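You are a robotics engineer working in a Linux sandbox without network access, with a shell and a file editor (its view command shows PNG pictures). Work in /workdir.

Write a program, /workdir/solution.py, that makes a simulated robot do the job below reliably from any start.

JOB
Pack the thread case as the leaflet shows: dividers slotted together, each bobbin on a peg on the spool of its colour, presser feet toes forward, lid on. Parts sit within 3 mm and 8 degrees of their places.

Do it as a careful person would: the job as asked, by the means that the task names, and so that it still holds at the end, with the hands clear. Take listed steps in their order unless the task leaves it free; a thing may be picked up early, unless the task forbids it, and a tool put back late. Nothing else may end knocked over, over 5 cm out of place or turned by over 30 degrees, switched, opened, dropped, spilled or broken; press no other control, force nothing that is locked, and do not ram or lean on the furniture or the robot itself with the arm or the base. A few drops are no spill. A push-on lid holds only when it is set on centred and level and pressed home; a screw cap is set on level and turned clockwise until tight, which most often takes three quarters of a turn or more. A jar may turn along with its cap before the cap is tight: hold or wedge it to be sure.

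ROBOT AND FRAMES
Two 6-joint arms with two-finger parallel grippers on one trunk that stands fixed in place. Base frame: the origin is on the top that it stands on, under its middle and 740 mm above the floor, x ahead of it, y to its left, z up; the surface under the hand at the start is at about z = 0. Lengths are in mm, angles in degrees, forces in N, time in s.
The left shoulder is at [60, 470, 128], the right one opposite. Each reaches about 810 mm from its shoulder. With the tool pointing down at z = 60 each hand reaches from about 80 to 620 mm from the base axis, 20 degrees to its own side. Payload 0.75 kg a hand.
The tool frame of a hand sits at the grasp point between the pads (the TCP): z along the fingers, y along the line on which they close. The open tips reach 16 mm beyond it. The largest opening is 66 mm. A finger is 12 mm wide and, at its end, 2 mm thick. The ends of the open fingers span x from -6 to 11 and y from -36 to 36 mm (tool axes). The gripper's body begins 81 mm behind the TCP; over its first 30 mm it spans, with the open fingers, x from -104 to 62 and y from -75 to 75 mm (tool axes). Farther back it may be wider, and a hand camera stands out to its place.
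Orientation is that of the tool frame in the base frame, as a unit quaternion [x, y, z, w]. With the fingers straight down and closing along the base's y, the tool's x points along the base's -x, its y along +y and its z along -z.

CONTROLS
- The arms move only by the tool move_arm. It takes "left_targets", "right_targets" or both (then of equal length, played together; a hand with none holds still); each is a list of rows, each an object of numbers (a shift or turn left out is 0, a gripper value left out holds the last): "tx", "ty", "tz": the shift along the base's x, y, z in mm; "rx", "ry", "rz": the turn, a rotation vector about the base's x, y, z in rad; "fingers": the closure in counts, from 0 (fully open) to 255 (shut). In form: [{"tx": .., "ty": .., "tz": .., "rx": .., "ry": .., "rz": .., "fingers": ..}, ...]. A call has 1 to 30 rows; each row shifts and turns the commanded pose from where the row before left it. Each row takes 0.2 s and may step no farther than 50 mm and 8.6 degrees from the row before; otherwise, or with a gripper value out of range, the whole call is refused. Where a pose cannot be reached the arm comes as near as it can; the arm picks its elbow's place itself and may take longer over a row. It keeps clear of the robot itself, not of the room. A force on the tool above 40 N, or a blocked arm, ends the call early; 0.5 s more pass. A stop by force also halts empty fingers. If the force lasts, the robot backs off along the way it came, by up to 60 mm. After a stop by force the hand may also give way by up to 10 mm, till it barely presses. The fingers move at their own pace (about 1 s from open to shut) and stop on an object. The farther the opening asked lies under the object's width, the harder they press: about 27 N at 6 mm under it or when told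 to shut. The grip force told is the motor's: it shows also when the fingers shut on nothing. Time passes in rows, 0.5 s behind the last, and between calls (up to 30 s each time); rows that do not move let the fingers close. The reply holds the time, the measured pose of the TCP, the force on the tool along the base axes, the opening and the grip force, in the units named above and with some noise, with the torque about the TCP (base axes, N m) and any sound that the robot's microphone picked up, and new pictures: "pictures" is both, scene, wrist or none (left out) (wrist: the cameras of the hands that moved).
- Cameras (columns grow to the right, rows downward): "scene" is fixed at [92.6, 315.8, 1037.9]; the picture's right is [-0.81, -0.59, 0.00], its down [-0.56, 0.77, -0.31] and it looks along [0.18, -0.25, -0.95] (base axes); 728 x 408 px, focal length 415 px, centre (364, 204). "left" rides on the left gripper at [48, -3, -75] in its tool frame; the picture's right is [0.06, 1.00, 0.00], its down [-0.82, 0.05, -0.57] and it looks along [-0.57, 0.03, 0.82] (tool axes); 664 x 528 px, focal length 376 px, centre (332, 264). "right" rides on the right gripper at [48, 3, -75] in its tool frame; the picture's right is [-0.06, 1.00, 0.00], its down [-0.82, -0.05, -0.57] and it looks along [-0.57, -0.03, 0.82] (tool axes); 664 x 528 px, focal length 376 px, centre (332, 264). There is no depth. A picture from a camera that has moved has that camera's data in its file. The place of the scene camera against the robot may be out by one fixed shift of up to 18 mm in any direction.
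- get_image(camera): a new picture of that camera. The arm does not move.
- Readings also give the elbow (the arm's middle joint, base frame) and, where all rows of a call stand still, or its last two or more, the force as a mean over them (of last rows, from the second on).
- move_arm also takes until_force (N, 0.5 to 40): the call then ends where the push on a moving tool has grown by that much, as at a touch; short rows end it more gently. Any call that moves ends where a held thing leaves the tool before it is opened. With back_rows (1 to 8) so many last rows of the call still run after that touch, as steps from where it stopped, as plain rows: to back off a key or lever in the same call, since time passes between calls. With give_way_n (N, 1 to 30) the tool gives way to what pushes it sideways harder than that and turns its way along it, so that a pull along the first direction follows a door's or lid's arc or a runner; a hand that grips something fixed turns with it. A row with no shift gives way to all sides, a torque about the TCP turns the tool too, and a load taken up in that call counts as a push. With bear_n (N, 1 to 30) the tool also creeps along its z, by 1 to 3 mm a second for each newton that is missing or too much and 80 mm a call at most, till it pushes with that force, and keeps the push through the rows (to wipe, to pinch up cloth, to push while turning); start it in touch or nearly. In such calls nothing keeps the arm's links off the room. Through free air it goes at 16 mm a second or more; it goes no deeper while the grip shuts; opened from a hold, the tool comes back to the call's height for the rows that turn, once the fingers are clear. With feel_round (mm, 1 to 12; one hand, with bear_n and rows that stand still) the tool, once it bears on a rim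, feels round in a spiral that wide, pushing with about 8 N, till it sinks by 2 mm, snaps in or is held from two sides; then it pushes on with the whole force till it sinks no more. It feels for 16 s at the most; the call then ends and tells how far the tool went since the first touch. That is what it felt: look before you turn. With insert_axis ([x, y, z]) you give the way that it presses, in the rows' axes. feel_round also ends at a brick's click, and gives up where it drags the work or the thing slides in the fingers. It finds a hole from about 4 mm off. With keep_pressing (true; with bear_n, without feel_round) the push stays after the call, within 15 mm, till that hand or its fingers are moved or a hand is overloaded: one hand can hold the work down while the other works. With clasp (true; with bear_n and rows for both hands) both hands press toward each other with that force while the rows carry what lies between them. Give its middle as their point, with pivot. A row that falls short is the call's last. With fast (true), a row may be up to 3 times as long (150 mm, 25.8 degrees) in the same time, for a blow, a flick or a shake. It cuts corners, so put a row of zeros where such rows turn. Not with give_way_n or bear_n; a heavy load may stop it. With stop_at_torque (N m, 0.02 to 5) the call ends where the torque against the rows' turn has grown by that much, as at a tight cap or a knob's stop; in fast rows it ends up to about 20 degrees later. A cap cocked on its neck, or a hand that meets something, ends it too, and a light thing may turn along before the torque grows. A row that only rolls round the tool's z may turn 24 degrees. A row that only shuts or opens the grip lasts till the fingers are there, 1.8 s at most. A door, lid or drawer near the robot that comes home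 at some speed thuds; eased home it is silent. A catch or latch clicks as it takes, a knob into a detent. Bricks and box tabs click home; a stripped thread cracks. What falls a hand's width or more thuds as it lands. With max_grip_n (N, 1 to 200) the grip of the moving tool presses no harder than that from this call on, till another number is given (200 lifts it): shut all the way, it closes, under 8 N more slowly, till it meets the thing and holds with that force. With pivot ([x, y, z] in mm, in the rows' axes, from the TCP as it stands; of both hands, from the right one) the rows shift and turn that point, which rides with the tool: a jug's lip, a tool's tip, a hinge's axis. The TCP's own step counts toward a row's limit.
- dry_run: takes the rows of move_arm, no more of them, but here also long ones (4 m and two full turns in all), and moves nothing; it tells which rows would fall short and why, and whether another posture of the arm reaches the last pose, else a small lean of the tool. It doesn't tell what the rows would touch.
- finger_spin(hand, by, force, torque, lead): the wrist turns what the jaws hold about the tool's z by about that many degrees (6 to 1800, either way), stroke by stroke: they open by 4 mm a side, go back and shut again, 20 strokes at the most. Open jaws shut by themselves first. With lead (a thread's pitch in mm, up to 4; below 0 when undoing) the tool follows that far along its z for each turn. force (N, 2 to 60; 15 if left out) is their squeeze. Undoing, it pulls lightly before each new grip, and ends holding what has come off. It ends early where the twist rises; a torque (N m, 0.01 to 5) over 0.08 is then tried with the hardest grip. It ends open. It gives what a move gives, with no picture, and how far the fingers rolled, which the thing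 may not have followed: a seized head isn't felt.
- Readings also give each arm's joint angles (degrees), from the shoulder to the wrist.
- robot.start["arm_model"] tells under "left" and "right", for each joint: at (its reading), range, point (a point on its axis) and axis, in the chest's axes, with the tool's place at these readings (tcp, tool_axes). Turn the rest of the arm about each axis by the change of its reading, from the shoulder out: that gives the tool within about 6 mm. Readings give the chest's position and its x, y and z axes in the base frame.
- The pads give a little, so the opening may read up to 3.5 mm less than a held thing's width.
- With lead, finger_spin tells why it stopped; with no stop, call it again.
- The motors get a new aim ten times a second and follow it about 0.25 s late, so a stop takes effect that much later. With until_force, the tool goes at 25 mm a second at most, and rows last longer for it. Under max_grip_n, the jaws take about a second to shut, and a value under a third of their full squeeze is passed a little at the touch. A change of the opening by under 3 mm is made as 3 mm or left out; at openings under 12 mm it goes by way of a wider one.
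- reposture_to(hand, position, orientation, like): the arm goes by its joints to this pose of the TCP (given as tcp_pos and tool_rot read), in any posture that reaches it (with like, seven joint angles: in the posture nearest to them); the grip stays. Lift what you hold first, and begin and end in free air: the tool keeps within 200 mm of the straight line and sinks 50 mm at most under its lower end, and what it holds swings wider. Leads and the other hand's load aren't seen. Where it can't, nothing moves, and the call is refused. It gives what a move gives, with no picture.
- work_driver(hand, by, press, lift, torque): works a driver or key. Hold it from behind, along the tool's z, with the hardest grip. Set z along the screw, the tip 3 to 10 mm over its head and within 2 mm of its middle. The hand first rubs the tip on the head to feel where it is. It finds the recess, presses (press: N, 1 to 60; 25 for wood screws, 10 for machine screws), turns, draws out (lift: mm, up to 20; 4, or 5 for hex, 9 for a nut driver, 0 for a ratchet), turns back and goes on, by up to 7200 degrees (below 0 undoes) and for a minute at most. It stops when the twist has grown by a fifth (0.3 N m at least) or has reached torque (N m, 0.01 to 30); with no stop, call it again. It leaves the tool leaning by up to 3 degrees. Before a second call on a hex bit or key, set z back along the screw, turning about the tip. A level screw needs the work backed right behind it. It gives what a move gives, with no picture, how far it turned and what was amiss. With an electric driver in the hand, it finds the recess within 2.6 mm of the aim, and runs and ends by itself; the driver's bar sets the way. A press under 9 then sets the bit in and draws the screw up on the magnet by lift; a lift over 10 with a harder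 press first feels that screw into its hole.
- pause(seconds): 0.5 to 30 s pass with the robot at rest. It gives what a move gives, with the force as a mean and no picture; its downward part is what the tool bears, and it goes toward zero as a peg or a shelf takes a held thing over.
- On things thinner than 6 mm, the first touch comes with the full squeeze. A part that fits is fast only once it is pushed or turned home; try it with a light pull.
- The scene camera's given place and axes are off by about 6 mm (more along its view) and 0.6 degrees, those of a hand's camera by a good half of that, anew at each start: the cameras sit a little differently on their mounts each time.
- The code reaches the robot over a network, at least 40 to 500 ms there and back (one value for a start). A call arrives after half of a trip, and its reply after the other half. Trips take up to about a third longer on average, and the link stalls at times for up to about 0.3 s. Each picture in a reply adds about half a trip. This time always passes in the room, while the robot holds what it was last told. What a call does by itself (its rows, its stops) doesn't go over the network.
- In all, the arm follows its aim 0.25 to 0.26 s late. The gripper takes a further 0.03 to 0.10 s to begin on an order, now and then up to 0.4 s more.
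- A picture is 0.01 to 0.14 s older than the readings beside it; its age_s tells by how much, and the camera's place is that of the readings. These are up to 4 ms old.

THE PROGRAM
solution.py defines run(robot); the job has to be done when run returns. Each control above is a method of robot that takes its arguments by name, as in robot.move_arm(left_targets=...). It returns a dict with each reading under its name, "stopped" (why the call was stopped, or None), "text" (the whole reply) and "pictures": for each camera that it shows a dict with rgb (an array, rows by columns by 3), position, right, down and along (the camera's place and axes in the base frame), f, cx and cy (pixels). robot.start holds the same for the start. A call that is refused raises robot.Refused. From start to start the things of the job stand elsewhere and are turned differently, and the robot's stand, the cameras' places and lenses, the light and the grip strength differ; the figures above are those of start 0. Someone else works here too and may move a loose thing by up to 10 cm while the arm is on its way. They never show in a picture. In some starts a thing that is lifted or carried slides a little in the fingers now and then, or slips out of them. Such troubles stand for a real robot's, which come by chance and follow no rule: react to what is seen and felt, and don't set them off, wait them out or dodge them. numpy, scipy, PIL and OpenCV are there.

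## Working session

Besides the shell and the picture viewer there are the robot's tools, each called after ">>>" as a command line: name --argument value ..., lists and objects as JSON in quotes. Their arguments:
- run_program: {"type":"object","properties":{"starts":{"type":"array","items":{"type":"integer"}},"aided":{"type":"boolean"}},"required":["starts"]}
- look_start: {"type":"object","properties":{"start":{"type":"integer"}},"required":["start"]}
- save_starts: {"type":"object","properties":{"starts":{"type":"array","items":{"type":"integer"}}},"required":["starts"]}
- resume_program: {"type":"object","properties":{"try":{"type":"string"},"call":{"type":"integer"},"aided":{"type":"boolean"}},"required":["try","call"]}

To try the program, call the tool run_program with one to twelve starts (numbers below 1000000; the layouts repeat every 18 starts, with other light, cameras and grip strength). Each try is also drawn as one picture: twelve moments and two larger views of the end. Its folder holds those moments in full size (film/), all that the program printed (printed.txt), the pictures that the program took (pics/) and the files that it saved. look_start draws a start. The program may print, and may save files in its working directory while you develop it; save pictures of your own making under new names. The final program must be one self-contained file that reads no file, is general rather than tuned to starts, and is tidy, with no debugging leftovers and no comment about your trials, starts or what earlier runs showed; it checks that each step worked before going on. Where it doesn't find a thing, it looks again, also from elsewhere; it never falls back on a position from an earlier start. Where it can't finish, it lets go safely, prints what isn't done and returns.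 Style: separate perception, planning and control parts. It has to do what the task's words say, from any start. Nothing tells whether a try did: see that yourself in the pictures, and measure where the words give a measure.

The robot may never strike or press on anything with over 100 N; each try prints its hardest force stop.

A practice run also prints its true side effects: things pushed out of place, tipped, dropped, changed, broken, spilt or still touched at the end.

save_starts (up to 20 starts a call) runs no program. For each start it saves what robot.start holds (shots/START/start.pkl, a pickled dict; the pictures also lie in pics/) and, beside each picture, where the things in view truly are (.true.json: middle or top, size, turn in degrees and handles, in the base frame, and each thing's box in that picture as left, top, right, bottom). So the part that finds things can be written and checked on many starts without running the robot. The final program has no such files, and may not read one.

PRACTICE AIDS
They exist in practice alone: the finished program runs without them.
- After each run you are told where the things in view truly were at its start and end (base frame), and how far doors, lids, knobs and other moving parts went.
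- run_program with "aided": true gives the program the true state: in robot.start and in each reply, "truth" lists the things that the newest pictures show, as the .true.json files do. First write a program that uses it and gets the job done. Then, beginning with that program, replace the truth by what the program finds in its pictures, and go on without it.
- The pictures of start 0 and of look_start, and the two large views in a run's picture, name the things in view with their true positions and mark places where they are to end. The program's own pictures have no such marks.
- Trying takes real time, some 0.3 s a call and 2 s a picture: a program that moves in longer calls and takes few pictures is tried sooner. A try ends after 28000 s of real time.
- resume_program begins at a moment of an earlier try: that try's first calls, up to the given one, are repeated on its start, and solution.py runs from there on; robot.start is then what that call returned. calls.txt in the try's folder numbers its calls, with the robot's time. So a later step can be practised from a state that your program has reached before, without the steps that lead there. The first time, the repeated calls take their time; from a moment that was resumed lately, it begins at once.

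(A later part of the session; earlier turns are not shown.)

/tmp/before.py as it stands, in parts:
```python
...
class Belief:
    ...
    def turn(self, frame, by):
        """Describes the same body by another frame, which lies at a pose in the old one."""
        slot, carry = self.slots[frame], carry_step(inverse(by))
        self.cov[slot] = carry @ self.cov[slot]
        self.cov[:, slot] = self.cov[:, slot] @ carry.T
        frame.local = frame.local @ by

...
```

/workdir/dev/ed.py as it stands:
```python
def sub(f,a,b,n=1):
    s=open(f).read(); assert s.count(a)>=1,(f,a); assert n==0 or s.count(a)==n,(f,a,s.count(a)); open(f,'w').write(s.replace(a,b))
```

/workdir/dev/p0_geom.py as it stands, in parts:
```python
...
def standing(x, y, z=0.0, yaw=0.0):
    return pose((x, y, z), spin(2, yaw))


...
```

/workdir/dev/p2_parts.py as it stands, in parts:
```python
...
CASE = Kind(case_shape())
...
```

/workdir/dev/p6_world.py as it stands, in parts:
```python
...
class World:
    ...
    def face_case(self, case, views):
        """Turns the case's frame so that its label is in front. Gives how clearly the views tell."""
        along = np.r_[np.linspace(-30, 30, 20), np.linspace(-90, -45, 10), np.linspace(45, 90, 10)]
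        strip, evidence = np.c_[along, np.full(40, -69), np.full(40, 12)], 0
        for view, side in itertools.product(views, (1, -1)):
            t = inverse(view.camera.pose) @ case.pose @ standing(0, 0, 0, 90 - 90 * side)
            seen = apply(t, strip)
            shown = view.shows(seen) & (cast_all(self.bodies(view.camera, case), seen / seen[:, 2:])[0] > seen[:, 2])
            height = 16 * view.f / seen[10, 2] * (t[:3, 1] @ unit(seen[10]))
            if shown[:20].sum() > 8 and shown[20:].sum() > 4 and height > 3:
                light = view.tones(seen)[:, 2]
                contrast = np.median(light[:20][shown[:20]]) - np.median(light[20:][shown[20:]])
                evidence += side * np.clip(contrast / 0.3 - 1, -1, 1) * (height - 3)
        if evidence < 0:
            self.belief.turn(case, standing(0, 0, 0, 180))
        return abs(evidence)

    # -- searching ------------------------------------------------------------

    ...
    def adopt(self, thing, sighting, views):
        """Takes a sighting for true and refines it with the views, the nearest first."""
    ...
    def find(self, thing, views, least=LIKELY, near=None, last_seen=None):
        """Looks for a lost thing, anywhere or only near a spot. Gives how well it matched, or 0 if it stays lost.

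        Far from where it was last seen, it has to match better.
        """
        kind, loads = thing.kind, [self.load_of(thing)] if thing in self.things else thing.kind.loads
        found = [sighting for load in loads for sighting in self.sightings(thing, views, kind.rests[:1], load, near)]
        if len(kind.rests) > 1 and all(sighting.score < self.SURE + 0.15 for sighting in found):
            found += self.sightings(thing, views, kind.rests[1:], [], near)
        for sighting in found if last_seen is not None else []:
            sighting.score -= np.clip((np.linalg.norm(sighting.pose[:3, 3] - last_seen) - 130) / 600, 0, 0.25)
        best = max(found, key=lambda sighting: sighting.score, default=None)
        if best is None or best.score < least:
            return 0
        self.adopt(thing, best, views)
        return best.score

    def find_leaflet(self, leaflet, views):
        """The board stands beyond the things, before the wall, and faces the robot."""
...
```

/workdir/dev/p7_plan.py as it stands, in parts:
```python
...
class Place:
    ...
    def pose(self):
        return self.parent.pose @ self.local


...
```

View /workdir/runs/039_start5037/film.png

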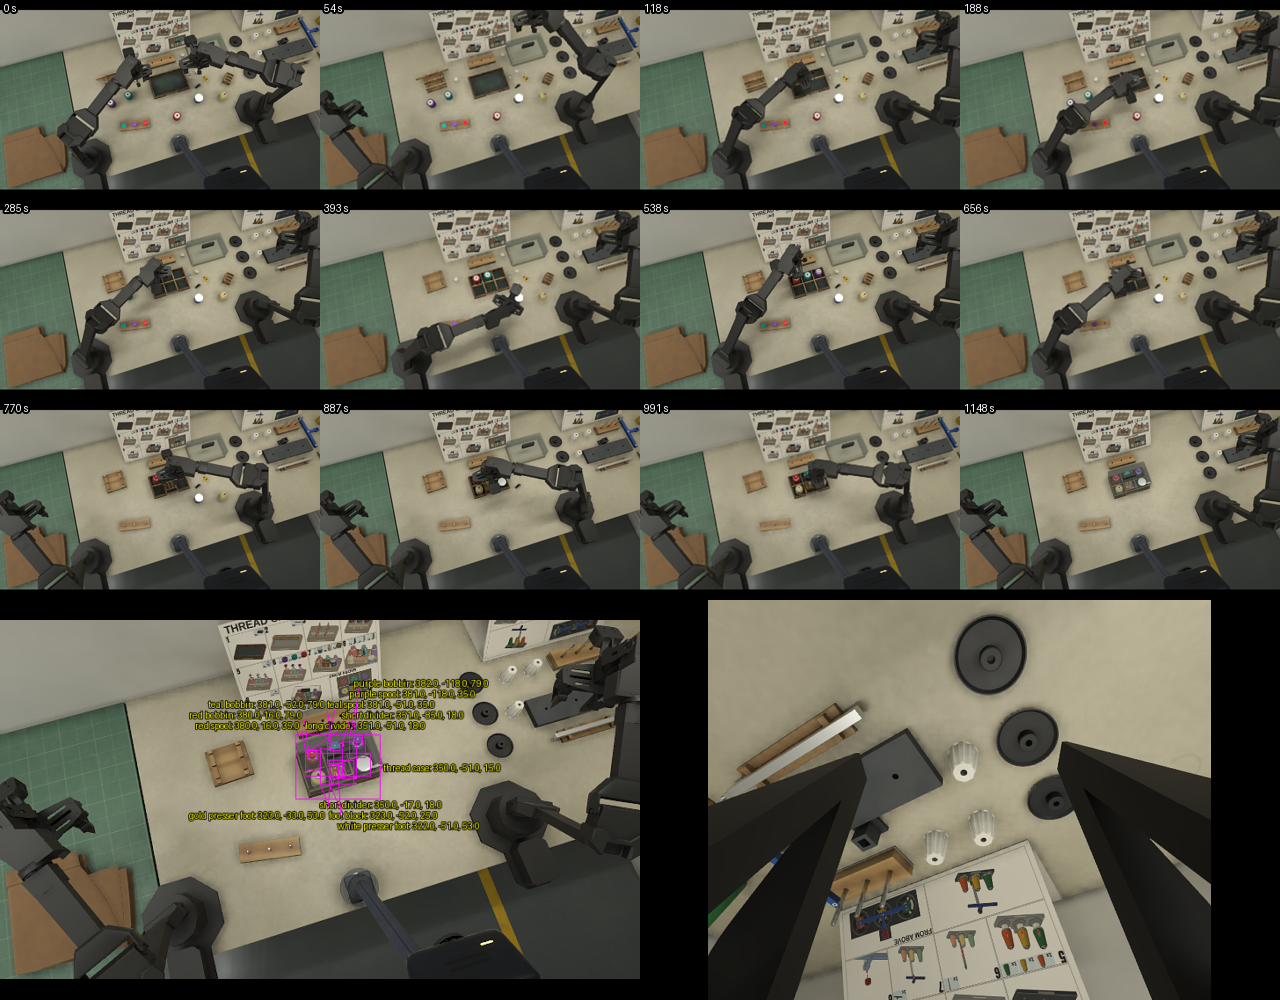

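```bash
cd /workdir/dev; cat > t.py <<'E'
from ed import sub
sub('p6_world.py', '''        Far from where it was last seen, it has to match better.
        """
''', '''        Far from where it was last seen, it has to match better. The case, whose sides look alike, keeps its front.
        """
''')
sub('p6_world.py', '''            return 0
        self.adopt(thing, best, views)
''', '''            return 0
        if kind is CASE and thing in self.things and best.pose[:3, 0] @ thing.pose[:3, 0] < 0:
            best.pose = best.pose @ standing(0, 0, 0, 180)
        self.adopt(thing, best, views)
''')
E
python t.py; grep -n "def set" -A22 p6_world.py; sed -n 1,135p p6_world.py; head -60 ../runs/039_start5037/calls.txt | cut -c1-110
```

```text
155:    def set(self, thing, parent, local, mm, degrees, resting=RESTING):
156-        """Takes a thing to rest at a pose, with a doubt about its place and heading."""
157-        thing.parent, thing.local, thing.lost = parent, local, False
158-        self.belief.put(thing, parent, local, (mm, mm, *resting, degrees), thing.level())
159-        if thing not in self.things:
160-            shape = thing.kind.shape
161-            twins = [other for other in self.things if other.kind.shape.radius == shape.radius]
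162-            thing.scale = twins[0].scale if twins else \
163-                self.belief.add(Scale((0, 0, 0.8 * shape.height)), [0.3 + 15 / shape.radius])
164-            self.things.append(thing)
165-
166-    def known(self):
167-        lost = [thing for thing in self.things if thing.lost]
168-        return [thing for thing in self.things if not any(thing.rides_on(other) for other in lost)]
169-
170-    def load_of(self, thing):
171-        """What a thing carries, as bodies in its frame."""
172-        riders = [other for other in self.things if other is not thing and other.rides_on(thing) and not other.lost]
173-        return [(other.cover(), inverse(thing.pose) @ other.pose) for other in riders]
174-
175-    def bodies(self, frame, but=None):
176-        """Shape and pose in a frame of each thing that can hide another."""
177-        base = inverse(frame.pose)
--
196:    def set_down(self, thing, parent, seat):
197-        """A held part comes to rest near a seat, as far off it as it is now and the seat allows."""
198-        play = 0.5 if thing.kind.captive and parent is not self.table else 4
199-        off = apply(inverse(parent.pose) @ thing.pose - seat, thing.kind.sole).mean(0)
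200-        self.set(thing, parent, standing(*np.clip(off[:2], -play, play)) @ seat,
201-                 min(play, 1), min(2 * play, 2), (0.35, 0.2, 0.2))
202-
203-    def square_up(self, thing):
204-        """Of the frames that a symmetric part can be given, takes the one that lines up with its place."""
205-        if not self.load_of(thing):
206-            self.belief.turn(thing, max(thing.kind.turns,
207-                                        key=lambda turn: np.trace(inverse(thing.place.local) @ thing.local @ turn)))
208-
209-    # -- views ----------------------------------------------------------------
210-
211-    def table_in(self, view):
212-        return inverse(view.camera.pose) @ self.table.pose
213-
214-    def balanced(self, view):
215-        table = self.table_in(view)
216-        pixels = np.argwhere(view.free[::BALANCE_GRID, ::BALANCE_GRID])[:, ::-1] * float(BALANCE_GRID)
217-        eye, rays = inverse(table)[:3, 3], view.rays(pixels) @ table[:3, :3]
218-        x, y, _ = (eye + rays * eye[2] / np.maximum(-rays[:, 2:], 1e-3)).T


# ============================================================================
# Perception: the things on the table
# ============================================================================

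class Thing(Frame):
    """A part, holder or fixture. Its parent is the table, the thing that carries it, or a tool."""

    def __init__(self, name, kind):
        self.name, self.kind, self.parent, self.local = name, kind, None, None
        self.lost, self.elusive, self.handled, self.last_seen, self.place = True, False, False, None, None

    def chain(self):
        """The things that carry this one, the lowest first, and then itself."""
        return [*self.parent.chain(), self] if isinstance(self.parent, Thing) else [self]

    def rides_on(self, other):
        return other in self.chain()

    def rides_on_table(self):
        return not isinstance(self.chain()[0].parent, Tool)

    def seated(self):
        """Whether the thing stands in its place, more or less."""
        return bool(self.place) and self.parent is self.place.parent and tilt_of(self.local) < 10 \
            and np.linalg.norm((self.local - self.place.local)[:3, 3]) < (4 if self.kind.captive else 12)

    def astray(self):
        """Whether this is a divider that has got away. It may stand beside a slot or on top of it."""
        return self.lost and self.handled and self.kind in DIVIDERS

    def trays(self):
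        """The kinds of things on which this one may lie about. Only a small part that has fallen can be on a holder."""
        return TRAYS if self.handled and not self.kind.long else (CASE,)

    def ideal(self):
        """The pose that the thing would have if it and all that carries it were exactly in place."""
        return self.place.parent.ideal() @ self.place.local if self.place else self.pose

    def cover(self):
        """What of the thing hides others. The glass of the lid, once that has been lifted, is looked through."""
        return self.kind.mark if self.handled else self.kind.shape

    def level(self):
        """A frame with upright axes at the thing's middle, in the thing's own frame."""
        return pose(self.kind.shape.middle, self.pose[:3, :3].T)

    def slack(self):
        """How the thing may have shifted unseen: a doubt, and the pose in the thing that it is about."""
        turn = min(300 / self.kind.shape.radius, 9)
        if isinstance(self.parent, Tool):
            return (2.5, 0.3, 3.5, 1, turn + 3, 1), inverse(self.local) @ pose(BITE)
        if self.seated() and self.kind is LID:
            return (3, 3, 2, 1.5, 1.5, 1.5), self.level()
        snug = self.seated() and self.kind.captive and self.kind is not LONG_DIVIDER
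        tightness = 12 if snug else 2 if isinstance(self.parent, Thing) else 1
        return np.array([6, 6, 0.2, 0.2, 0.2, turn]) / tightness, self.level()


class Sighting:
    """Where a thing may be: how well it matches there, what it rests on, and its pose on the table."""

    def __init__(self, score, parent, t):
        self.score, self.parent, self.pose = score, parent, t


class Probe:
    """Compares one view with one thing, at poses in the camera's frame."""

    def __init__(self, world, view, thing):
        self.world, self.view, self.thing, self.shape = world, view, thing, thing.kind.shape
        self.up, self.others = world.table_in(view)[:3, 2], world.bodies(view.camera, thing)
        self.guess, self.cov = world.belief.guess(view.camera, thing)
        self.doubt = np.sqrt(np.trace(self.cov[:3, :3]) / 2)
        self.slack, self.about = thing.slack()

    def in_view(self):
        return self.view.shows(apply(self.guess, self.thing.kind.skin)).mean() >= np.clip((self.doubt - 2) / 8, 0.02, 0.6)

    def fitted(self, start, loose=False):
        spread = carry_step(self.about) * self.slack * loose
        return fit_edges(self.view, lambda t: visible_edges(self.view, self.shape, t, self.others, self.up),
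                         start, 2 * self.cov + spread @ spread.T)

    def colours(self, t):
        return Stencil(self.view, [(self.shape, np.eye(4))], t, self.up, self.others, 900).scores(t[None])[:, 0]

    def off_colour(self):
        """Whether the thing may look quite unlike itself: in the fingers' shadow, behind the glass, or as gold in a glare."""
        return not self.thing.rides_on_table() or any(other.kind is LID and other.handled for other in self.world.things) \
            or self.thing.kind is FEET['gold'] and unit(self.guess[:3, 3]) @ self.up < -0.9

    def slid(self, reach, yaws):
        """The pose, within a reach on the table, at which the colours of the thing and its load match best."""
        world, table = self.world, self.world.table_in(self.view)
        now = inverse(world.table.pose) @ self.thing.pose
        footing = standing(*now[:2, 3])
        group = [(body, inverse(footing) @ now @ t) for body, t in [(self.shape, np.eye(4))] + world.load_of(self.thing)]
        held = [(other.cover(), inverse(world.table.pose) @ other.pose)
                for other in world.known() if not other.rides_on_table()]
        return table @ slide(self.view, table, group, footing, reach, yaws, held).pose @ group[0][1]

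    def nearest(self):
        """The fit where the thing is believed to be. In great doubt, the best of several from where its colours are."""
        if self.doubt < 6 or not self.thing.rides_on_table():
            return self.fitted(self.guess)
        self.guess = self.slid(2.5 * self.doubt, [0])
        fits = [self.fitted(self.guess @ standing(0, 0, 0, yaw)) for yaw in ((0, -4, 4) if self.thing.kind.long else [0])]
        fits += [self.fitted(fit.pose) for fit in fits if fit and self.thing.kind.long]
        return max(filter(None, fits), key=lambda fit: fit.match, default=None)

    def shifted(self, near):
        """A clearly better fit within the thing's slack, if there is one. A held part may have swung far about the pads."""
        match, weight = self.colours(near.pose)
        if self.thing.seated() and self.thing.kind is not LID and weight < 5:
            return None
        swings = np.multiply((0, -1.2, 1.2, -2.4, 2.4), self.slack[4]) if isinstance(self.thing.parent, Tool) else [0]
        starts = [self.guess @ self.about @ pose(rotation=spin(1, swing)) @ inverse(self.about) for swing in swings]
        best, bar = None, 2 * match + (0.6 if len(swings) > 1 else 0.4)
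        for fit in filter(None, (self.fitted(start, True) for start in starts)):
            vote = favour(self.view, self.shape, near.pose, fit.pose, self.up, self.others)
            if vote is not None:
                merit = vote + 3 * np.log(fit.support / near.support) + 2 * self.colours(fit.pose)[0]
                best, bar = (fit, merit) if merit > bar else (best, bar)
        return best

    def outdone(self, fit, match):
        """Whether a large thing, which partly fits where it was even after a long shift, fits better farther off."""
        if not self.thing.kind.long or self.thing.handled or self.thing.parent is not self.world.table:
            return False
        far = self.fitted(self.slid(110, (-20, 0, 20)), True)
        return bool(far) and far.count > fit.count / 2 and np.abs(apply(far.pose - fit.pose, self.shape.hull)).max() > 8 \
            and far.match > fit.match and far.match + self.colours(far.pose)[0] > fit.match + match + 0.1

1 1.1 s pause
2 2.1 s reposture_to
3 6.2 s move_arm
4 7.1 s reposture_to
5 10.8 s move_arm
6 11.0 s get_image
7 17.7 s move_arm
8 23.5 s move_arm
9 24.9 s move_arm
10 28.4 s move_arm
11 29.9 s move_arm
12 31.7 s move_arm
13 33.6 s move_arm
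14 37.0 s move_arm
15 41.6 s move_arm
16 46.5 s move_arm
17 49.2 s move_arm
18 53.9 s move_arm
19 55.3 s move_arm
20 57.1 s move_arm
21 59.0 s move_arm
22 92.3 s move_arm
23 97.0 s move_arm
24 97.7 s get_image
25 104.5 s move_arm
26 106.8 s move_arm
27 109.3 s move_arm
28 110.8 s move_arm
29 112.4 s move_arm
30 116.0 s move_arm
31 118.1 s move_arm
32 120.2 s move_arm
33 121.3 s move_arm
34 122.4 s move_arm
35 123.5 s move_arm
36 130.3 s move_arm
37 137.1 s move_arm
38 140.0 s move_arm
39 141.5 s move_arm
40 142.8 s move_arm
41 144.0 s move_arm
42 145.3 s move_arm
43 147.0 s move_arm
44 148.9 s move_arm
45 150.1 s get_image
46 156.3 s move_arm
47 158.4 s move_arm
48 160.3 s move_arm
49 161.8 s move_arm
50 163.5 s move_arm
51 167.7 s move_arm
52 169.8 s move_arm
53 172.1 s move_arm
54 178.9 s move_arm
55 185.6 s move_arm
56 188.5 s move_arm
57 190.0 s move_arm
58 191.1 s move_arm
59 192.2 s move_arm
60 193.5 s move_arm
```

```bash
cd /workdir/dev; sed -n 1,102p p9_job.py; sed -n 250,375p p9_job.py
```

```text
# ============================================================================
# Control: looking round
# ============================================================================

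class Scout:
    """Takes the cameras to where things can be seen. One arm works at a time, while the other is parked."""

    def __init__(self, robot, world, planner):
        self.robot, self.world, self.planner, self.parked = robot, world, planner, set()

    def park(self, hand):
        if hand not in self.parked:
            hand.follow(self.planner.route(hand, heading((250, 560 * hand.sign, 280), 25 * hand.sign, 0), hand.gap))
            self.parked.add(hand)

    def look(self, hand, goal, straight=False):
        """Takes a hand to a pose, open unless it holds something, and gives the view from there."""
        self.park(next(other for other in self.world.hands if other is not hand))
        self.parked.discard(hand)
        gap = None if hand.held else WIDEST
        path = hand.line(hand.tool.pose, goal, 12) if straight else self.planner.route(hand, goal, gap or hand.gap)
        hand.follow(path, gap, picture=True)
        return self.world.hand_view(hand)

    def look_at(self, point, distance, wish=lambda tools: 0, hands=None):
        """A view of a point, by the hand that has the easiest way."""
        ways = [(*self.planner.vantage(hand, point, distance, wish), hand) for hand in hands or self.world.hands]
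        cost, goal, hand = min(ways, key=lambda way: way[0] + 1.5 * (way[2] in self.parked))
        if not np.isfinite(cost):
            raise Setback('no hand has a view of that spot')
        return self.look(hand, goal)

    def look_from(self, thing, way, distance, hands=None):
        """A view of a thing, from a side given in its own axes if that can be."""
        way = thing.pose[:3, :3] @ way
        return self.look_at(thing.pose[:3, 3], distance, lambda tools: 3 * (tools[:, :3, 2] - tools[:, :3, 0]) @ way, hands)

    def two_sides(self, case, distance):
        for way in ((0.5, -0.85, 0), (-0.85, 0.5, 0)):
            yield self.look_from(case, way, distance)

    def look_aslant(self, case, way):
        """A low view of one of the case's long walls."""
        wall, way = apply(case.pose, np.multiply(way, 69) + (0, 0, 12)), case.pose[:3, :3] @ way
        return self.look_at(wall, 240, lambda tools: 12 * (tools[:, :3, 2] - 0.3 * tools[:, :3, 0]) @ way)

    def look_closely(self, thing, hands=None):
        """A slanting view of a thing that no other thing hides, across it if it is long."""
        spot, length = apply(thing.pose, thing.kind.shape.middle), thing.pose[:3, 0] * thing.kind.long
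        relief = self.planner.relief(thing)

        def wish(tools):
            sight_line = np.linspace(EYE, apply(inverse(tools[0]), spot), 60)
            return 4 * (np.abs(tools[:, 2, 0] + 0.45) + np.abs(tools[:, :3, 0] @ length)) - 1.2 * relief.room(tools, sight_line)

        return self.look_at(spot, 165 + 1.3 * thing.kind.shape.radius, wish, hands)

    def glance(self):
        return self.world.overhead_view(self.robot.get_image(camera='scene')['pictures']['scene'])

    def overhead(self):
        for hand in self.world.hands:
            self.park(hand)
        return self.glance()

    def sweep(self, hand, across=235):
        """Views along the hand's half of the table."""
        views = []
        for x, pitch in ((440, 12), (380, 0), (220, 0), (60, 0)):
            with contextlib.suppress(Setback):
                goal = self.planner.within_reach(hand, heading((x, across * hand.sign, 327), 0, pitch))
                views.append(self.world.kept(self.look(hand, goal)))
        return views

    def outlooks(self, spot):
        """More and more views to search in, beginning where a thing was last seen. Slanting ones help against glare."""
        yield []
        for distance, slant, way in () if spot is None else ((330, 0, 0), (280, 6, 1.5), (260, 6, -1.5)):
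            with contextlib.suppress(Setback):
                view = self.look_at(spot, distance, lambda tools: slant * np.abs(tools[:, 2, 0] + 0.45) + way * tools[:, 0, 0])
                yield [self.world.kept(view)]
        yield [self.overhead()]
        for across in (235, 90):
            for hand in self.world.hands:
                yield self.sweep(hand, across)

    def confirm(self, thing):
        """Takes a close look at a doubtful sighting. Once a whole search has failed, a weaker match will do."""
        world, spot = self.world, apply(thing.pose, thing.kind.shape.middle)
        try:
            view = self.look_closely(thing)
            thing.lost = True
            if world.find(thing, [view], world.PASSABLE if thing.elusive else world.CONFIRMED, spot[:2]):
                return True
            self.planner.shunned.append(view.camera.parent.pose)
        except Setback:
            thing.lost = True
        world.false_leads.append((thing.kind, spot[:2]))
        return False

            self.watch(view, thing.parent, False)
            self.check(view, thing, needed)

    def clear_above(self, thing, grasp):
        """The tool pose of a grasp, raised till the fingertips are just over the part."""
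        tool = thing.pose @ grasp
        tips = apply(tool, [(-5, 0, 16), (5, 0, 16)])[:, 2].min()
        return raised(tool, apply(thing.pose, thing.kind.shape.hull)[:, 2].max() - tips + 8)

    def pick(self, thing, hold):
        hand, grasp, width = hold.hand, hold.grasp, hold.grip.width
        opening = min(width + SPREAD, WIDEST)
        if thing.handled and thing.kind in DIVIDERS:
            self.world.belief.loosen(thing, *thing.slack())
            self.watch(self.scout.look_closely(thing, [hand]), thing)
        with self.planner.trial(thing.pose @ grasp):
            self.watch(self.scout.look(hand, self.planner.lookout(hand, thing.pose @ grasp)), thing)
            hand.glide(self.clear_above(thing, grasp), 25, gap=opening, picture=True)
            self.watch(self.world.hand_view(hand), thing)
            hand.glide(thing.pose @ grasp)
            hand.settle(thing.pose @ grasp, BITE[None], 1.2, 0.8 if thing.kind.shape.radius < 25 else 0.4)
            hand.shut(thing.kind.force)
            if not width - 4.5 < hand.gap < width + 2.5 or hand.gap < 0.8:
                hand.open(opening)
                raise Setback(f'the fingers did not close well on the {thing.name}')
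        self.world.jostled(thing.parent)
        self.world.take_up(hand, thing, grasp)
        hand.glide(raised(hand.tool.pose, 30), 8, free=False)

    def shove(self, thing):
        """Pushes a part that cannot be gripped where it lies out into the open."""
        hand, start, end = self.planner.stroke(thing)
        self.scout.look(hand, self.planner.lookout(hand, start))
        with self.planner.trial(start), self.planner.trial(end):
            hand.glide(raised(start, 40), 25, gap=0)
            hand.glide(start)
            hand.glide(end, 5, free=False)

    def watch_place(self, view, place):
        """Measures what a place is on. Seated dividers, with their sharp edges, tell best where the case is."""
        self.watch(view, place.parent, False)
        for landmark in self.world.known():
            if landmark.seated() and landmark.kind in DIVIDERS and landmark.place is not place:
                self.world.belief.loosen(landmark, (0.15, 0.15, 0, 0, 0, 0.08))
                self.world.measure(view, landmark)

    def watch_both(self, view, hand, place, wary):
        """Measures the held part and its place in one picture. False if the part seems to have slid in the fingers.

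        A divider is seen edge on, which tells too little to judge that.
        """
        edge_on = hand.held.kind in DIVIDERS
        seen = self.world.measure(view, hand.held, loose=wary and not edge_on, wary=True)
        self.watch_place(view, place)
        return edge_on or seen is not False

    def approach(self, hand, place):
        """Brings the held part close over its place, in the turn that suits the hand."""
        thing = hand.held
        for wary in (True, False):
            cost, turn = self.planner.turn_at(hand, place)
            if not np.isfinite(cost):
                raise Setback(f'the {thing.name} cannot be set down as it is held')
            descent = Descent(hand, place, turn)
            if all(self.watch_both(self.scout.look(hand, descent.goal(height), straight), hand, place, wary)
                   for height, straight in ((place.hover, False), (place.depth + 9, True))):
                return descent
            if wary:
                aside = self.planner.within_reach(hand, descent.goal(place.hover + 35) @ pose((0, 30, 0)))
                self.world.measure(self.scout.look(hand, aside), thing, loose=True)
        if descent.final:
            raise Setback(f'the {thing.name} does not sit in the fingers as it should')
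        return descent

    def lower(self, descent, wary):
        """Lets the held part down into its place, and makes sure by feel and by sight that it is there."""
        hand, thing, place = descent.hand, descent.thing, descent.place
        entered = descent.enter()
        for within in (4,) if thing.kind.captive else (1.0, 1.3, 1.8):
            home = entered and descent.touch_down()
            self.world.jostled(thing)
            if place.lips:
                self.world.jostled(place.parent)
            if home and thing.kind.long or not descent.final:
                return
            if not home:
                break
            hand.snap()
            if not self.watch_both(self.world.hand_view(hand), hand, place, wary) and wary:
                break
            if np.linalg.norm(descent.miss()) < within:
                return
        hand.glide(raised(hand.tool.pose, place.depth + 8 - descent.off()[2]), free=False)
        raise Setback(f'the {thing.name} does not go home')

    def put(self, hand, place, wary=True):
        thing = hand.held
        descent = self.approach(hand, place)
        with self.planner.trial(descent.goal(0)):
            self.lower(descent, wary)
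        grasp, opening = inverse(thing.local), self.planner.opening(hand)
        self.world.set_down(thing, place.parent, place.local @ descent.turn)
        hand.open(opening)
        hand.glide(raised(hand.tool.pose, (self.clear_above(thing, grasp) - hand.tool.pose)[2, 3]), 8)
        if thing.kind is LID and descent.final:
            self.check_lid(thing)
        elif tilt_of(place.local) > 1:
            thing.lost = True
        else:
            view = self.scout.look(hand, self.planner.lookout(hand, thing.pose @ grasp))
            self.watch_place(view, place)
            self.check(view, thing)

    def check_lid(self, lid):
        """Measures from two sides how the lid lies on the case."""
        self.world.belief.loosen(lid, *lid.slack())
        try:
            for view in self.scout.two_sides(lid.parent, 330):
                self.watch(view, lid)
        except Setback:
            lid.lost = True
            raise

    def recover(self):
        """After a setback: notes a part that has left the fingers, and gets each hand into free air."""
        for hand in self.world.hands:
```

```bash
cd /workdir/dev; cat > t.py <<'E'
from ed import sub
sub('p6_world.py', '''        if kind is CASE and thing in self.things and best.pose[:3, 0] @ thing.pose[:3, 0] < 0:
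''', '''        if kind is CASE and best.pose[:3, 1] @ self.front > 0:
''')
sub('p6_world.py', '''            self.belief.turn(case, standing(0, 0, 0, 180))
        return abs(evidence)
''', '''            self.belief.turn(case, standing(0, 0, 0, 180))
        self.front = -case.pose[:3, 1]
        return abs(evidence)
''')
E
python t.py; sed -n 136,154p p6_world.py; cd ../runs; ls -d 0{29,30,34,35,36,37,38}_* | wc -l; grep -H "FAR" 0{29,30,34,35,36,37,38}_*/log.txt | sed 's/  */ /g' | cut -c1-120; grep -H "case is not where" 0{29,30,31,34,35,36,37,38,39}_*/printed.txt | sort | uniq -c
```

```text
class World:
    """Keeps the belief about all things up to date with the pictures."""

    RESTING, PERCHED = (0.15, 0.3, 0.3), (6, 1.5, 1.5)
    SURE, CONFIRMED, PASSABLE, LIKELY = 0.72, 0.55, 0.45, 0.3
    PLAIN_LABEL = 12

    def __init__(self, belief, hands):
        self.belief, self.hands, self.things = belief, hands, []
        self.table = belief.add(Frame(None, np.eye(4)), (0.001, 0.001, 1.5, 0.1, 0.1, 0.001))
        self.overhead, self.finger_fits, self.false_leads = None, {hand: 0 for hand in hands}, []
        self.surroundings = [Thing('wall', BACK_WALL), Thing('next workplace', NEXT_WORKPLACE)]
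        self.set(Thing('pole', POLE), self.table, standing(-8, 0), 0.1, 0.1)
        for hand in hands:
            self.set(Thing('arm base', ARM_BASE), self.table, standing(*hand.linkage.shoulder[:2]), 0.1, 0.1)

    # -- the things -----------------------------------------------------------

57
029_start129/log.txt:258 m case False 0.40 0.49 w5 FAR 
036_start192/log.txt:123 m case False 0.45 0.52 w3 FAR 
      1 029_start129/printed.txt:258 the case is not where it was
      1 036_start192/printed.txt:123 the case is not where it was
      3 039_start5037/printed.txt:the case is not where it was
```

```bash
cd /workdir/dev; cat > t.py <<'E'
from ed import sub
sub('p6_world.py', '''        self.belief, self.hands, self.things = belief, hands, []
''', '''        self.belief, self.hands, self.things, self.front = belief, hands, [], np.zeros(3)
''')
E
python t.py; cd ../runs; for d in 0{20,22,23,24,29,30}_*; do [ -f $d/log.txt ] && awk -v d=$d '/PICK/{p=$0} /picked/{k=$1} /left the tool|thud/{print d, "| call", $1, "picked at", k, "|", substr(p,1,40), "|", substr($0,1,75)}' $d/log.txt | sed 's/  */ /g'; done; ls -d 0{20,22,23,24,29,30,31,39}_* | wc -l; grep -H "left the tool" 03[19]_*/printed.txt | cut -c1-110; cat 039_start5036/printed.txt
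```

```text
022_start84 | call 94 picked at 78 | 88 PICK red spool left cost 0.1 [240.8 2 | 94 STOPPED stopped in row 5 (left hand): the held thing left the tool; the 
022_start84 | call 94 picked at 78 | 88 PICK red spool left cost 0.1 [240.8 2 | 94 !! the left arm stopped: stopped in row 5 (left hand): the held thing le
022_start86 | call 97 picked at 96 | 88 PICK teal spool left cost 0.0 [460.9 | 97 STOPPED stopped in row 5 (left hand): the held thing left the tool; the 
022_start86 | call 97 picked at 96 | 88 PICK teal spool left cost 0.0 [460.9 | 97 !! the left arm stopped: stopped in row 5 (left hand): the held thing le
022_start88 | call 78 picked at 60 | 73 PICK red spool left cost 0.0 [269.1 5 | 78 STOPPED stopped in row 5 (left hand): the held thing left the tool; the 
022_start88 | call 78 picked at 60 | 73 PICK red spool left cost 0.0 [269.1 5 | 78 !! the left arm stopped: stopped in row 5 (left hand): the held thing le
022_start88 | call 437 picked at 399 | 431 PICK lid right cost 2.0 [393.4 -179. | 437 STOPPED stopped in row 5 (right hand): the held thing left the tool; th
022_start88 | call 437 picked at 399 | 431 PICK lid right cost 2.0 [393.4 -179. | 437 !! the right arm stopped: stopped in row 5 (right hand): the held thing
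024_start109 | call 105 picked at 104 | 97 PICK teal spool left cost 0.1 [425.6 | 105 STOPPED stopped in row 12 (left hand): the held thing left the tool; th
024_start109 | call 105 picked at 104 | 97 PICK teal spool left cost 0.1 [425.6 | 105 !! the left arm stopped: stopped in row 12 (left hand): the held thing 
024_start112 | call 386 picked at 365 | 380 PICK black foot right cost 0.3 [254. | 386 STOPPED stopped in row 5 (right hand): the held thing left the tool; th
024_start112 | call 386 picked at 365 | 380 PICK black foot right cost 0.3 [254. | 386 !! the right arm stopped: stopped in row 5 (right hand): the held thing
029_start129 | call 319 picked at 318 | 311 PICK oil bottle right cost 0.7 [194. | 319 STOPPED stopped in row 5 (right hand): the held thing left the tool; th
029_start129 | call 319 picked at 318 | 311 PICK oil bottle right cost 0.7 [194. | 319 !! the right arm stopped: stopped in row 5 (right hand): the held thing
029_start129 | call 443 picked at 442 | 434 PICK black foot right cost 2.9 [264. | 443 STOPPED stopped in row 4 (right hand): the held thing left the tool; th
029_start129 | call 443 picked at 442 | 434 PICK black foot right cost 2.9 [264. | 443 !! the right arm stopped: stopped in row 4 (right hand): the held thing
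030_start127 | call 283 picked at 282 | 276 PICK foot block right cost 4.2 [348. | 283 STOPPED stopped in row 5 (right hand): the held thing left the tool; th
030_start127 | call 283 picked at 282 | 276 PICK foot block right cost 4.2 [348. | 283 !! the right arm stopped: stopped in row 5 (right hand): the held thing
030_start137 | call 448 picked at 447 | 442 PICK lid right cost 0.0 [476.3 -402. | 448 STOPPED stopped in row 5 (right hand): the held thing left the tool; th
030_start137 | call 448 picked at 447 | 442 PICK lid right cost 0.0 [476.3 -402. | 448 !! the right arm stopped: stopped in row 5 (right hand): the held thing
78
031_start5004/printed.txt:the left arm stopped: stopped in row 4 (left hand): the held thing left the tool; th
031_start5009/printed.txt:the left arm stopped: stopped in row 5 (left hand): the held thing left the tool; th
031_start5012/printed.txt:the left arm stopped: stopped in row 6 (left hand): the held thing left the tool; th
031_start5015/printed.txt:the right arm stopped: stopped in row 5 (right hand): the held thing left the tool; 
039_start5036/printed.txt:the left arm stopped: stopped in row 5 (left hand): the held thing left the tool; th
039_start5036/printed.txt:the left arm stopped: stopped in row 1 (left hand): the held thing left the tool; th
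039_start5037/printed.txt:the right arm stopped: stopped in row 5 (right hand): the held thing left the tool; 
the short divider does not go home
the left arm stopped: stopped in row 5 (left hand): the held thing left the tool; the commanded pose is now the measured one
the left arm stopped: stopped in row 1 (left hand): the held thing left the tool; the commanded pose is now the measured one
the peg does not go home
The thread case is packed.
```

```bash
cd /workdir/dev; cat p7_plan.py
```

```text
# ============================================================================
# Planning: where a hand fits, how to hold a part, and the way there
# ============================================================================

class Setback(Exception):
    """A step did not work out; the caller looks again and tries anew."""


BITE, EYE = np.array([0, 0, 11.0]), np.array([46, 0, -74.0])
WIDEST, SPREAD = 65.9, 12.0


def heading(position, yaw, pitch):
    """A tool pose that points down, with the fingers leaning ahead by a pitch."""
    return pose(position, spin(2, yaw) @ spin(1, 180 - pitch))


@functools.lru_cache(None)
def gripper_points(gap):
    """Points on the fingers' ends, and on the rest of the gripper, in the tool frame."""
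    fingers = [lattice(((-4.9 - 0.37 * up, 4.9 + 0.2 * up), (gap / 2, gap / 2 + 1.5 + 0.45 * up), (16 - up, 16 - up)),
                       4 + up / 8) for up in range(0, 44, 4)]
    roots = lattice(((-30, 30), (gap / 2, gap / 2 + 25), (-78, -36)), 14)
    boxes = (((-38, 38), (-75, 75), (-115, -78)), ((-104, -38), (-22, 22), (-125, -81)),
             ((36, 66), (-17, 17), (-105, -70)), ((-40, 40), (-40, 40), (-250, -115)))
    fingers = np.vstack(fingers)
    return (np.vstack([fingers, fingers * (1, -1, 1)]),
            np.vstack([roots, roots * (1, -1, 1)] + [lattice(box, 16) for box in boxes]))


@functools.lru_cache(None)
def grasps_of(grip, round_):
    """The tool poses, in a part's frame, that meet a grip."""
    flips = (0,) if round_ else (0, 180)
    poses = [heading((0, 0, 0), grip.yaw + flip, pitch) for flip in flips for pitch in np.arange(-180, 180, 7.5)]
    return np.array([pose(grip.point) @ t @ pose(-BITE) for t in poses])


class Relief:
    """How high things stand over each millimetre of the table, widened by several margins."""

    MARGINS = (0.6, 2, 4, 8, 16)
    CORNER, SIZE = np.array([-200, -800]), np.array([1100, 1600])

    def __init__(self, table, bodies):
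        self.into_table = inverse(table)
        solids = sorted((apply(self.into_table @ t, solid) for shape, t in bodies for solid in shape.solids),
                        key=lambda solid: solid[:, 2].max())
        self.maps = np.zeros((len(self.MARGINS), *self.SIZE[::-1]), np.uint16)
        for layer, margin in zip(self.maps, self.MARGINS):
            layer[:] = 5 * margin
            for solid in solids:
                outline = cv2.convexHull(np.round((solid[:, :2] - self.CORNER) * 16).astype(np.int32))
                height = int(10 * (solid[:, 2].max() + 0.6 * margin))
                cv2.fillConvexPoly(layer, outline, height, shift=4)
                cv2.polylines(layer, [outline], True, height, max(int(2 * margin - 1), 1), shift=4)

    def room(self, poses, points):
        """For each pose, how many of the margins the points keep."""
        poses = self.into_table @ poses
        placed = points.astype(np.float32) @ poses[:, :3, :3].transpose(0, 2, 1).astype(np.float32)
        placed += (poses[:, None, :3, 3] - np.r_[self.CORNER - 0.5, 0]).astype(np.float32)
        x, y = (np.clip(placed[..., i].astype(np.int32), 0, self.SIZE[i] - 1) for i in (0, 1))
        cells, heights = y * self.SIZE[0] + x, 10 * placed[..., 2]
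        kept, left = np.zeros(len(poses), int), np.arange(len(poses))
        for layer in self.maps:
            left = left[(heights[left] > layer.ravel()[cells[left]]).all(1)]
            kept[left] += 1
        return kept


class Place:
    """Where a part is to rest: a pose in a parent, and the heights over it at which the part enters a close fit."""

    def __init__(self, parent, local, lips=(), skyline=0):
        self.parent, self.local, self.lips, self.depth = parent, local, lips, max(lips, default=0)
        self.hover = max(self.depth + 25, 45, skyline + 8 - self.pose[2, 3])

    @property
    def pose(self):
        return self.parent.pose @ self.local


class Hold:
    """A way to take a part to a place: the hand, the grip, and the tool's pose in the part."""

    def __init__(self, cost, hand, grip, grasp, place):
        self.cost, self.hand, self.grip, self.grasp, self.place = cost, hand, grip, grasp, place


class Planner:
    FINGER_COSTS = np.array([(np.inf, 3, 1, 0.3, 0, 0), (10, 3, 1, 0.3, 0, 0)])
    BODY_COSTS = np.array([(np.inf, np.inf, np.inf, 4, 0.8, 0), (np.inf, np.inf, 12, 4, 0.8, 0)])
    TRAVEL_HEIGHT, RELAY_COST, OPEN_MIDDLE = 110, 9, np.array([310, 200])
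    SLIPS = [pose(BITE + (0, 0, 12), spin(1, turn)) @ pose(-BITE) for turn in (-22, 22)]

    def __init__(self, world):
        self.world, self.shunned = world, []

    def relief(self, *but):
        return Relief(self.world.table.pose, [(thing.kind.shape, thing.pose) for thing in self.world.known()
                                              if thing.rides_on_table() and thing not in but])

    @contextlib.contextmanager
    def trial(self, tool):
        """Shuns a tool pose from now on, unless what is done there goes without a setback."""
        self.shunned.append(tool)
        yield
        self.shunned.pop()

    @staticmethod
    def strain(hand, tools, bend):
        """How awkward each tool pose is for an arm; infinite where it cannot be reached with the elbow bent by so much."""
        q = hand.tool.angles(tools)
        lean = np.degrees(np.arccos(np.clip(-tools[:, 2, 2], -1, 1)))
        reached, room = hand.linkage.allows(q, bend) & (lean < 72), np.full(len(q), np.inf)
        near = reached & (np.linalg.norm(tools[:, :2, 3] - hand.linkage.shoulder[:2], axis=1) < 230)
        room[near] = [hand.linkage.base_room(angles) for angles in q[near]]
        excess = np.stack([lean / 30, (61 - q[:, 2]) / 18, (q[:, 2] - 150) / 10, (np.abs(q[:, 3]) - 60) / 60,
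                           (35 - q[:, 4]) / 15, (q[:, 4] - 110) / 10, (np.abs(q[:, 5]) - 145) / 15, (18 - room) / 6,
                           (110 - hand.linkage.trunk_room(tools)) / 13])
        return np.where(reached, (np.maximum(excess, 0) ** 2).sum(0), np.inf)

    def stances(self, hand, relief, tools, gap, rise, leeway=0):
        """The cost of coming straight down on each tool pose; without a relief, for the arm alone.

        A plan is made with no leeway, so that it can be carried out with a leeway of 1.
        """
        cost = np.full(tools.shape[:-2], np.inf)
        down = tools[..., 2, 2] < -0.3
        cost[down] = np.maximum(self.strain(hand, tools[down], 15 - 5 * leeway),
                                0.7 * self.strain(hand, raised(tools[down], rise), 11 - 5 * leeway))
        for failed in self.shunned:
            cost += 3 * np.exp(-(((tools - failed) * (2, 2, 2, 0.04)) ** 2).sum((-1, -2)))
        if relief is not None:
            for points, costs in zip(gripper_points(round(min(gap, WIDEST))), (self.FINGER_COSTS, self.BODY_COSTS)):
                usable = np.isfinite(cost)
                cost[usable] += costs[leeway, relief.room(tools[usable], points)]
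        return cost

    def options(self, kind, t, relief, spread=SPREAD, rise=30):
        """For a part at a pose: the costs of all grasps (by the part's turn and the grasp) for each hand and grip."""
        return {(hand, grip): self.stances(hand, relief, t @ kind.turns[:, None] @ grasps_of(grip, kind.shape.round),
                                           grip.width + spread, rise)
                for hand in self.world.hands for grip in kind.grips}

    def options_at(self, kind, place, relief):
        """The same for fitting a part into its place."""
        options = self.options(kind, place.pose, relief, 5, place.hover)
        return {(hand, grip): costs + (0 if grip.square else np.inf) for (hand, grip), costs in options.items()}

    @staticmethod
    def join(kind, takes, leaves, place):
        """The cheapest hold that is among the options at both ends."""
        totals = {key: takes[key].min(0) + leaves[key].min(0) + key[1].cost for key in takes}
        hand, grip = key = min(totals, key=lambda key: totals[key].min())
        best = totals[key].argmin()
        grasp = grasps_of(grip, kind.shape.round)[best]
        return Hold(totals[key][best], hand, grip, kind.turns[takes[key][:, best].argmin()] @ grasp, place)

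    @staticmethod
    def righting(kind, takes):
        """The least cost among the options that hold a part enough from its top to stand it up."""
        return min(costs[:, grasps_of(grip, kind.shape.round)[:, 2, 2] < -0.65].min() for (_, grip), costs in takes.items())

    def direct(self, thing, place):
        kind, relief = thing.kind, self.relief(thing)
        return self.join(kind, self.options(kind, thing.pose, relief), self.options_at(kind, place, relief), place)

    def free_spots(self, relief, radius):
        """Bare spots of the table between the arms, those that both reach best first."""
        bare = (relief.maps[0, ::10, ::10] < 10).astype(np.uint8)
        room = 10 * cv2.distanceTransform(bare, cv2.DIST_L2, 5)[::3, ::3]
        spots = np.stack(np.meshgrid(*(np.arange(0, size, 30) for size in Relief.SIZE)), -1) + Relief.CORNER
        x, y = np.moveaxis(spots, -1, 0)
        merit = np.minimum(room - radius, 45) * 3 - np.hypot(x - 60, np.abs(y) + 470)
        usable = (room > radius + 14) & (x > 40) & (x < 520) & (np.abs(y) < 340)
        return spots[usable][np.argsort(-merit[usable])]

    def stopovers(self, thing, relief, lying):
        """Places on the table where a part may be set down on its way."""
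        kind, outline, spots, places = thing.kind, thing.kind.shape.hull[:, :2], [], []
        rests = [standing(0, 0, 0, yaw) @ rest for rest in (kind.rests[:4] + kind.leans if lying else kind.rests[:1])
                 for yaw in ([0] if kind.shape.round and tilt_of(rest) < 1 else range(0, 360, 30))]
        for spot in self.free_spots(relief, np.clip(40, outline.max(0).min(), np.linalg.norm(outline, axis=1).max())):
            if len(spots) < 14 and all(np.linalg.norm(spot - other) > 55 for other in spots):
                poses = standing(*spot) @ rests
                poses = poses[relief.room(raised(poses, 10), kind.skin) >= 4]
                places += [Place(self.world.table, t) for t in poses]
                spots += [spot] * bool(len(poses))
        return places

    def transfer(self, thing, place):
        """The hold that takes a part to its place or, if there is no good one, to a stopover."""
        kind, relief = thing.kind, self.relief(thing)
        takes, leaves = self.options(kind, thing.pose, relief), self.options_at(kind, place, relief)
        best = self.join(kind, takes, leaves, place)
        if best.cost < self.RELAY_COST + 3:
            return best

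        def via(stop, among):
            there = self.options(kind, stop.pose, among)
            first = self.join(kind, takes, there, stop)
            onward = min(self.join(kind, there, leaves, place).cost, 40 + self.righting(kind, there))
            first.cost += onward + self.RELAY_COST + tilt_of(stop.local) / 10
            return first

        stops = self.stopovers(thing, relief, tilt_of(thing.pose) > 30)
        rough = sorted((via(stop, None) for stop in stops), key=lambda hold: hold.cost)
        return min([best] + [via(hold.place, relief) for hold in rough[:12]], key=lambda hold: hold.cost)

    def prospect(self, kind, t, relief):
        """How hard a part at a pose is to take, or at least how far it is from the open."""
        remoteness = np.linalg.norm(np.abs(t[:2, 3]) - self.OPEN_MIDDLE)
        cost = min(self.righting(kind, self.options(kind, t, relief)), 30 + remoteness / 20)
        return cost / 2 - 2 * relief.room(raised(t, 10)[None], kind.skin)[0]

    def stroke(self, thing):
        """A hand, and two tool poses between which its shut fingers push a part to where it is easier to take."""
        relief, hull, strokes = self.relief(thing), apply(thing.pose, thing.kind.shape.hull), []
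        middle = apply(thing.pose, thing.kind.shape.middle)
        tools = np.array([heading((*middle[:2], hull[:, 2].min() + 6), yaw, pitch) @ pose((0, 0, -16))
                          for yaw in range(0, 360, 15) for pitch in range(-45, 60, 15)])
        for bearing, length in itertools.product(range(0, 360, 10), (30, 55)):
            way, side, _ = spin(2, bearing).T
            steps = ((hull - middle) @ way).min() + np.linspace(-8, length, 4)
            prospect = self.prospect(thing.kind, pose(way * length) @ thing.pose, relief) - length / 10
            for hand, aside in itertools.product(self.world.hands, (0, -6, 6)):
                shifts = np.array([pose(way * step + side * aside) for step in steps])
                costs = self.stances(hand, relief, shifts[:, None] @ tools, 0, 40).max(0) + prospect + 2 * abs(aside)
                strokes.append((costs.min(), hand, *shifts[[0, -1]] @ tools[costs.argmin()]))
        cost, *stroke = min(strokes, key=lambda stroke: stroke[0])
        if not np.isfinite(cost):
            raise Setback(f'no finger gets behind the {thing.name}')
        return stroke

    def turn_at(self, hand, place, relief=None):
        """The cost of setting the held part down at a place, and its best turn there. A laden part keeps its heading."""
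        turns = hand.held.kind.turns[:1 if self.world.load_of(hand.held) else None]
        tools = place.pose @ turns @ inverse(hand.held.local)
        costs = self.stances(hand, relief or self.relief(), tools, hand.gap + 5, place.hover, leeway=1)
        costs = costs + np.nan_to_num(np.abs(hand.tool.angles(tools) - hand.tool.q)[:, 5]) / 500
        return costs.min(), turns[costs.argmin()]

    def opening(self, hand):
        """How wide the fingers can open to let go without touching the neighbours."""
        relief, tool = self.relief(*hand.held.place.parent.chain()[1:]), hand.tool.pose[None]
        gaps = np.clip(hand.gap + np.array([14, 11, 8.5, 6]), 13, WIDEST)
        return next((gap for gap in gaps if relief.room(tool, gripper_points(round(gap))[0])[0] > 1), gaps[-1])

    def refuge(self, hand):
        """The best place on the table for the held part, upright if that can be."""
        relief = self.relief()
        places = self.stopovers(hand.held, relief, hand.held.kind not in DIVIDERS)
        costs = [self.turn_at(hand, place, relief)[0] + 20 * (tilt_of(place.local) > 1) for place in places]
        if not np.isfinite(costs).any():
            raise Setback(f'there is no place to set the {hand.held.name} down')
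        return places[np.argmin(costs)]

    def lookout(self, hand, tool):
        """A tool pose above and behind another, from which the open hand sees what is there."""
        steps = (25, 50), (45, 30), (15, 75), (60, 60), (35, 15), (90, 90), (55, 0)
        tools = [raised(tool, up) @ pose((0, 0, -back)) for up, back in steps]
        tools = np.array(tools + [self.within_reach(hand, self.inward(hand, each, 25)) for each in tools])
        return tools[np.argmin(self.stances(hand, self.relief(), tools, WIDEST, 0) + 0.7 * np.arange(len(tools)))]

    def vantage(self, hand, point, distance, wish):
        """The cost of the best tool pose from which the camera sees a point clear of the fingers, and that pose."""
        ahead = hand.camera.local[:3, 3] + distance * np.array([-np.sin(0.3), 0, np.cos(0.3)])
        tools = np.array([heading(point, yaw, pitch) @ pose(-ahead)
                          for yaw in range(0, 360, 15) for pitch in range(-15, 60, 15)])
        costs = self.stances(hand, self.relief(), tools, WIDEST, 0) + wish(tools)
        costs = costs + np.nan_to_num(np.abs(hand.tool.angles(tools) - hand.tool.q).max(1)) / 150
        return costs.min(), tools[costs.argmin()]

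    @staticmethod
    def within_reach(hand, tool):
        """A pose near a tool pose that the arm's length and the ranges of its joints allow."""
        q = hand.tool.angles(hand.linkage.pulled_in(tool))
        return hand.tool.pose_at(np.clip(q, hand.linkage.low + 5, hand.linkage.high - 5))

    def inward(self, hand, tool, distance):
        """A tool pose shifted toward the open middle of the hand's side of the table."""
        way = self.OPEN_MIDDLE * (1, hand.sign) - tool[:2, 3]
        return pose((*way * distance / max(np.linalg.norm(way), distance), 0)) @ tool

    def route(self, hand, goal, gap):
        """Joint readings for the way up, across and down to a tool pose.

        The way across leaves room for a held part to slide in the fingers, and bends inward if need be.
        """
        relief, start = self.relief(), hand.tool.pose
        load = apply(hand.held.local, hand.held.kind.skin) if hand.held else np.empty((0, 3))
        points = np.vstack([load] + [cloud for width in {gap, hand.gap} for cloud in gripper_points(round(width))])
        slid = np.vstack([apply(slip, load) for slip in self.SLIPS])
        lowest = [apply(t, points)[:, 2].min() for t in (start, goal)]
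        near = np.linalg.norm(apply(start, points) - apply(goal, points), axis=1).max() < 110
        levels = [0] * int(near) + list(self.TRAVEL_HEIGHT + np.array([0, 25, 60, 110, 170]))
        for margins, detour, level in itertools.product((5, 4), (0, 100, 200, 400), levels):
            ends = [self.within_reach(hand, raised(t, level - low)) if low < level else t
                    for t, low in zip((start, goal), lowest)]
            corners = [hand.tool.angles(ends[0]) if lowest[0] < level else hand.tool.q, hand.tool.angles(ends[1])]
            if detour:
                corners[1:1] = [hand.tool.angles(self.within_reach(hand, self.inward(hand, end, detour))) for end in ends]
            if np.isfinite(corners).all() and hand.linkage.allows(np.array(corners[1:]), 6).all():
                across = [q for a, b in zip(corners, corners[1:]) for q in np.linspace(a, b, int(np.abs(a - b).max() / 2) + 3)]
                tools = np.array([hand.tool.pose_at(q) for q in across])
                rooms = [relief.room(tools, cloud) for cloud in (points, slid)]
                if all(room.min() >= min(margins, room[0], room[-1]) for room in rooms) and rooms[0][1:].min() >= 2:
                    return (hand.line(start, ends[0], 40) if lowest[0] < level else []) + corners[1:] + \
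                        (hand.line(ends[1], goal, 30) if lowest[1] < level else [])
        raise Setback(f'no clear way for the {hand.side} hand')
```

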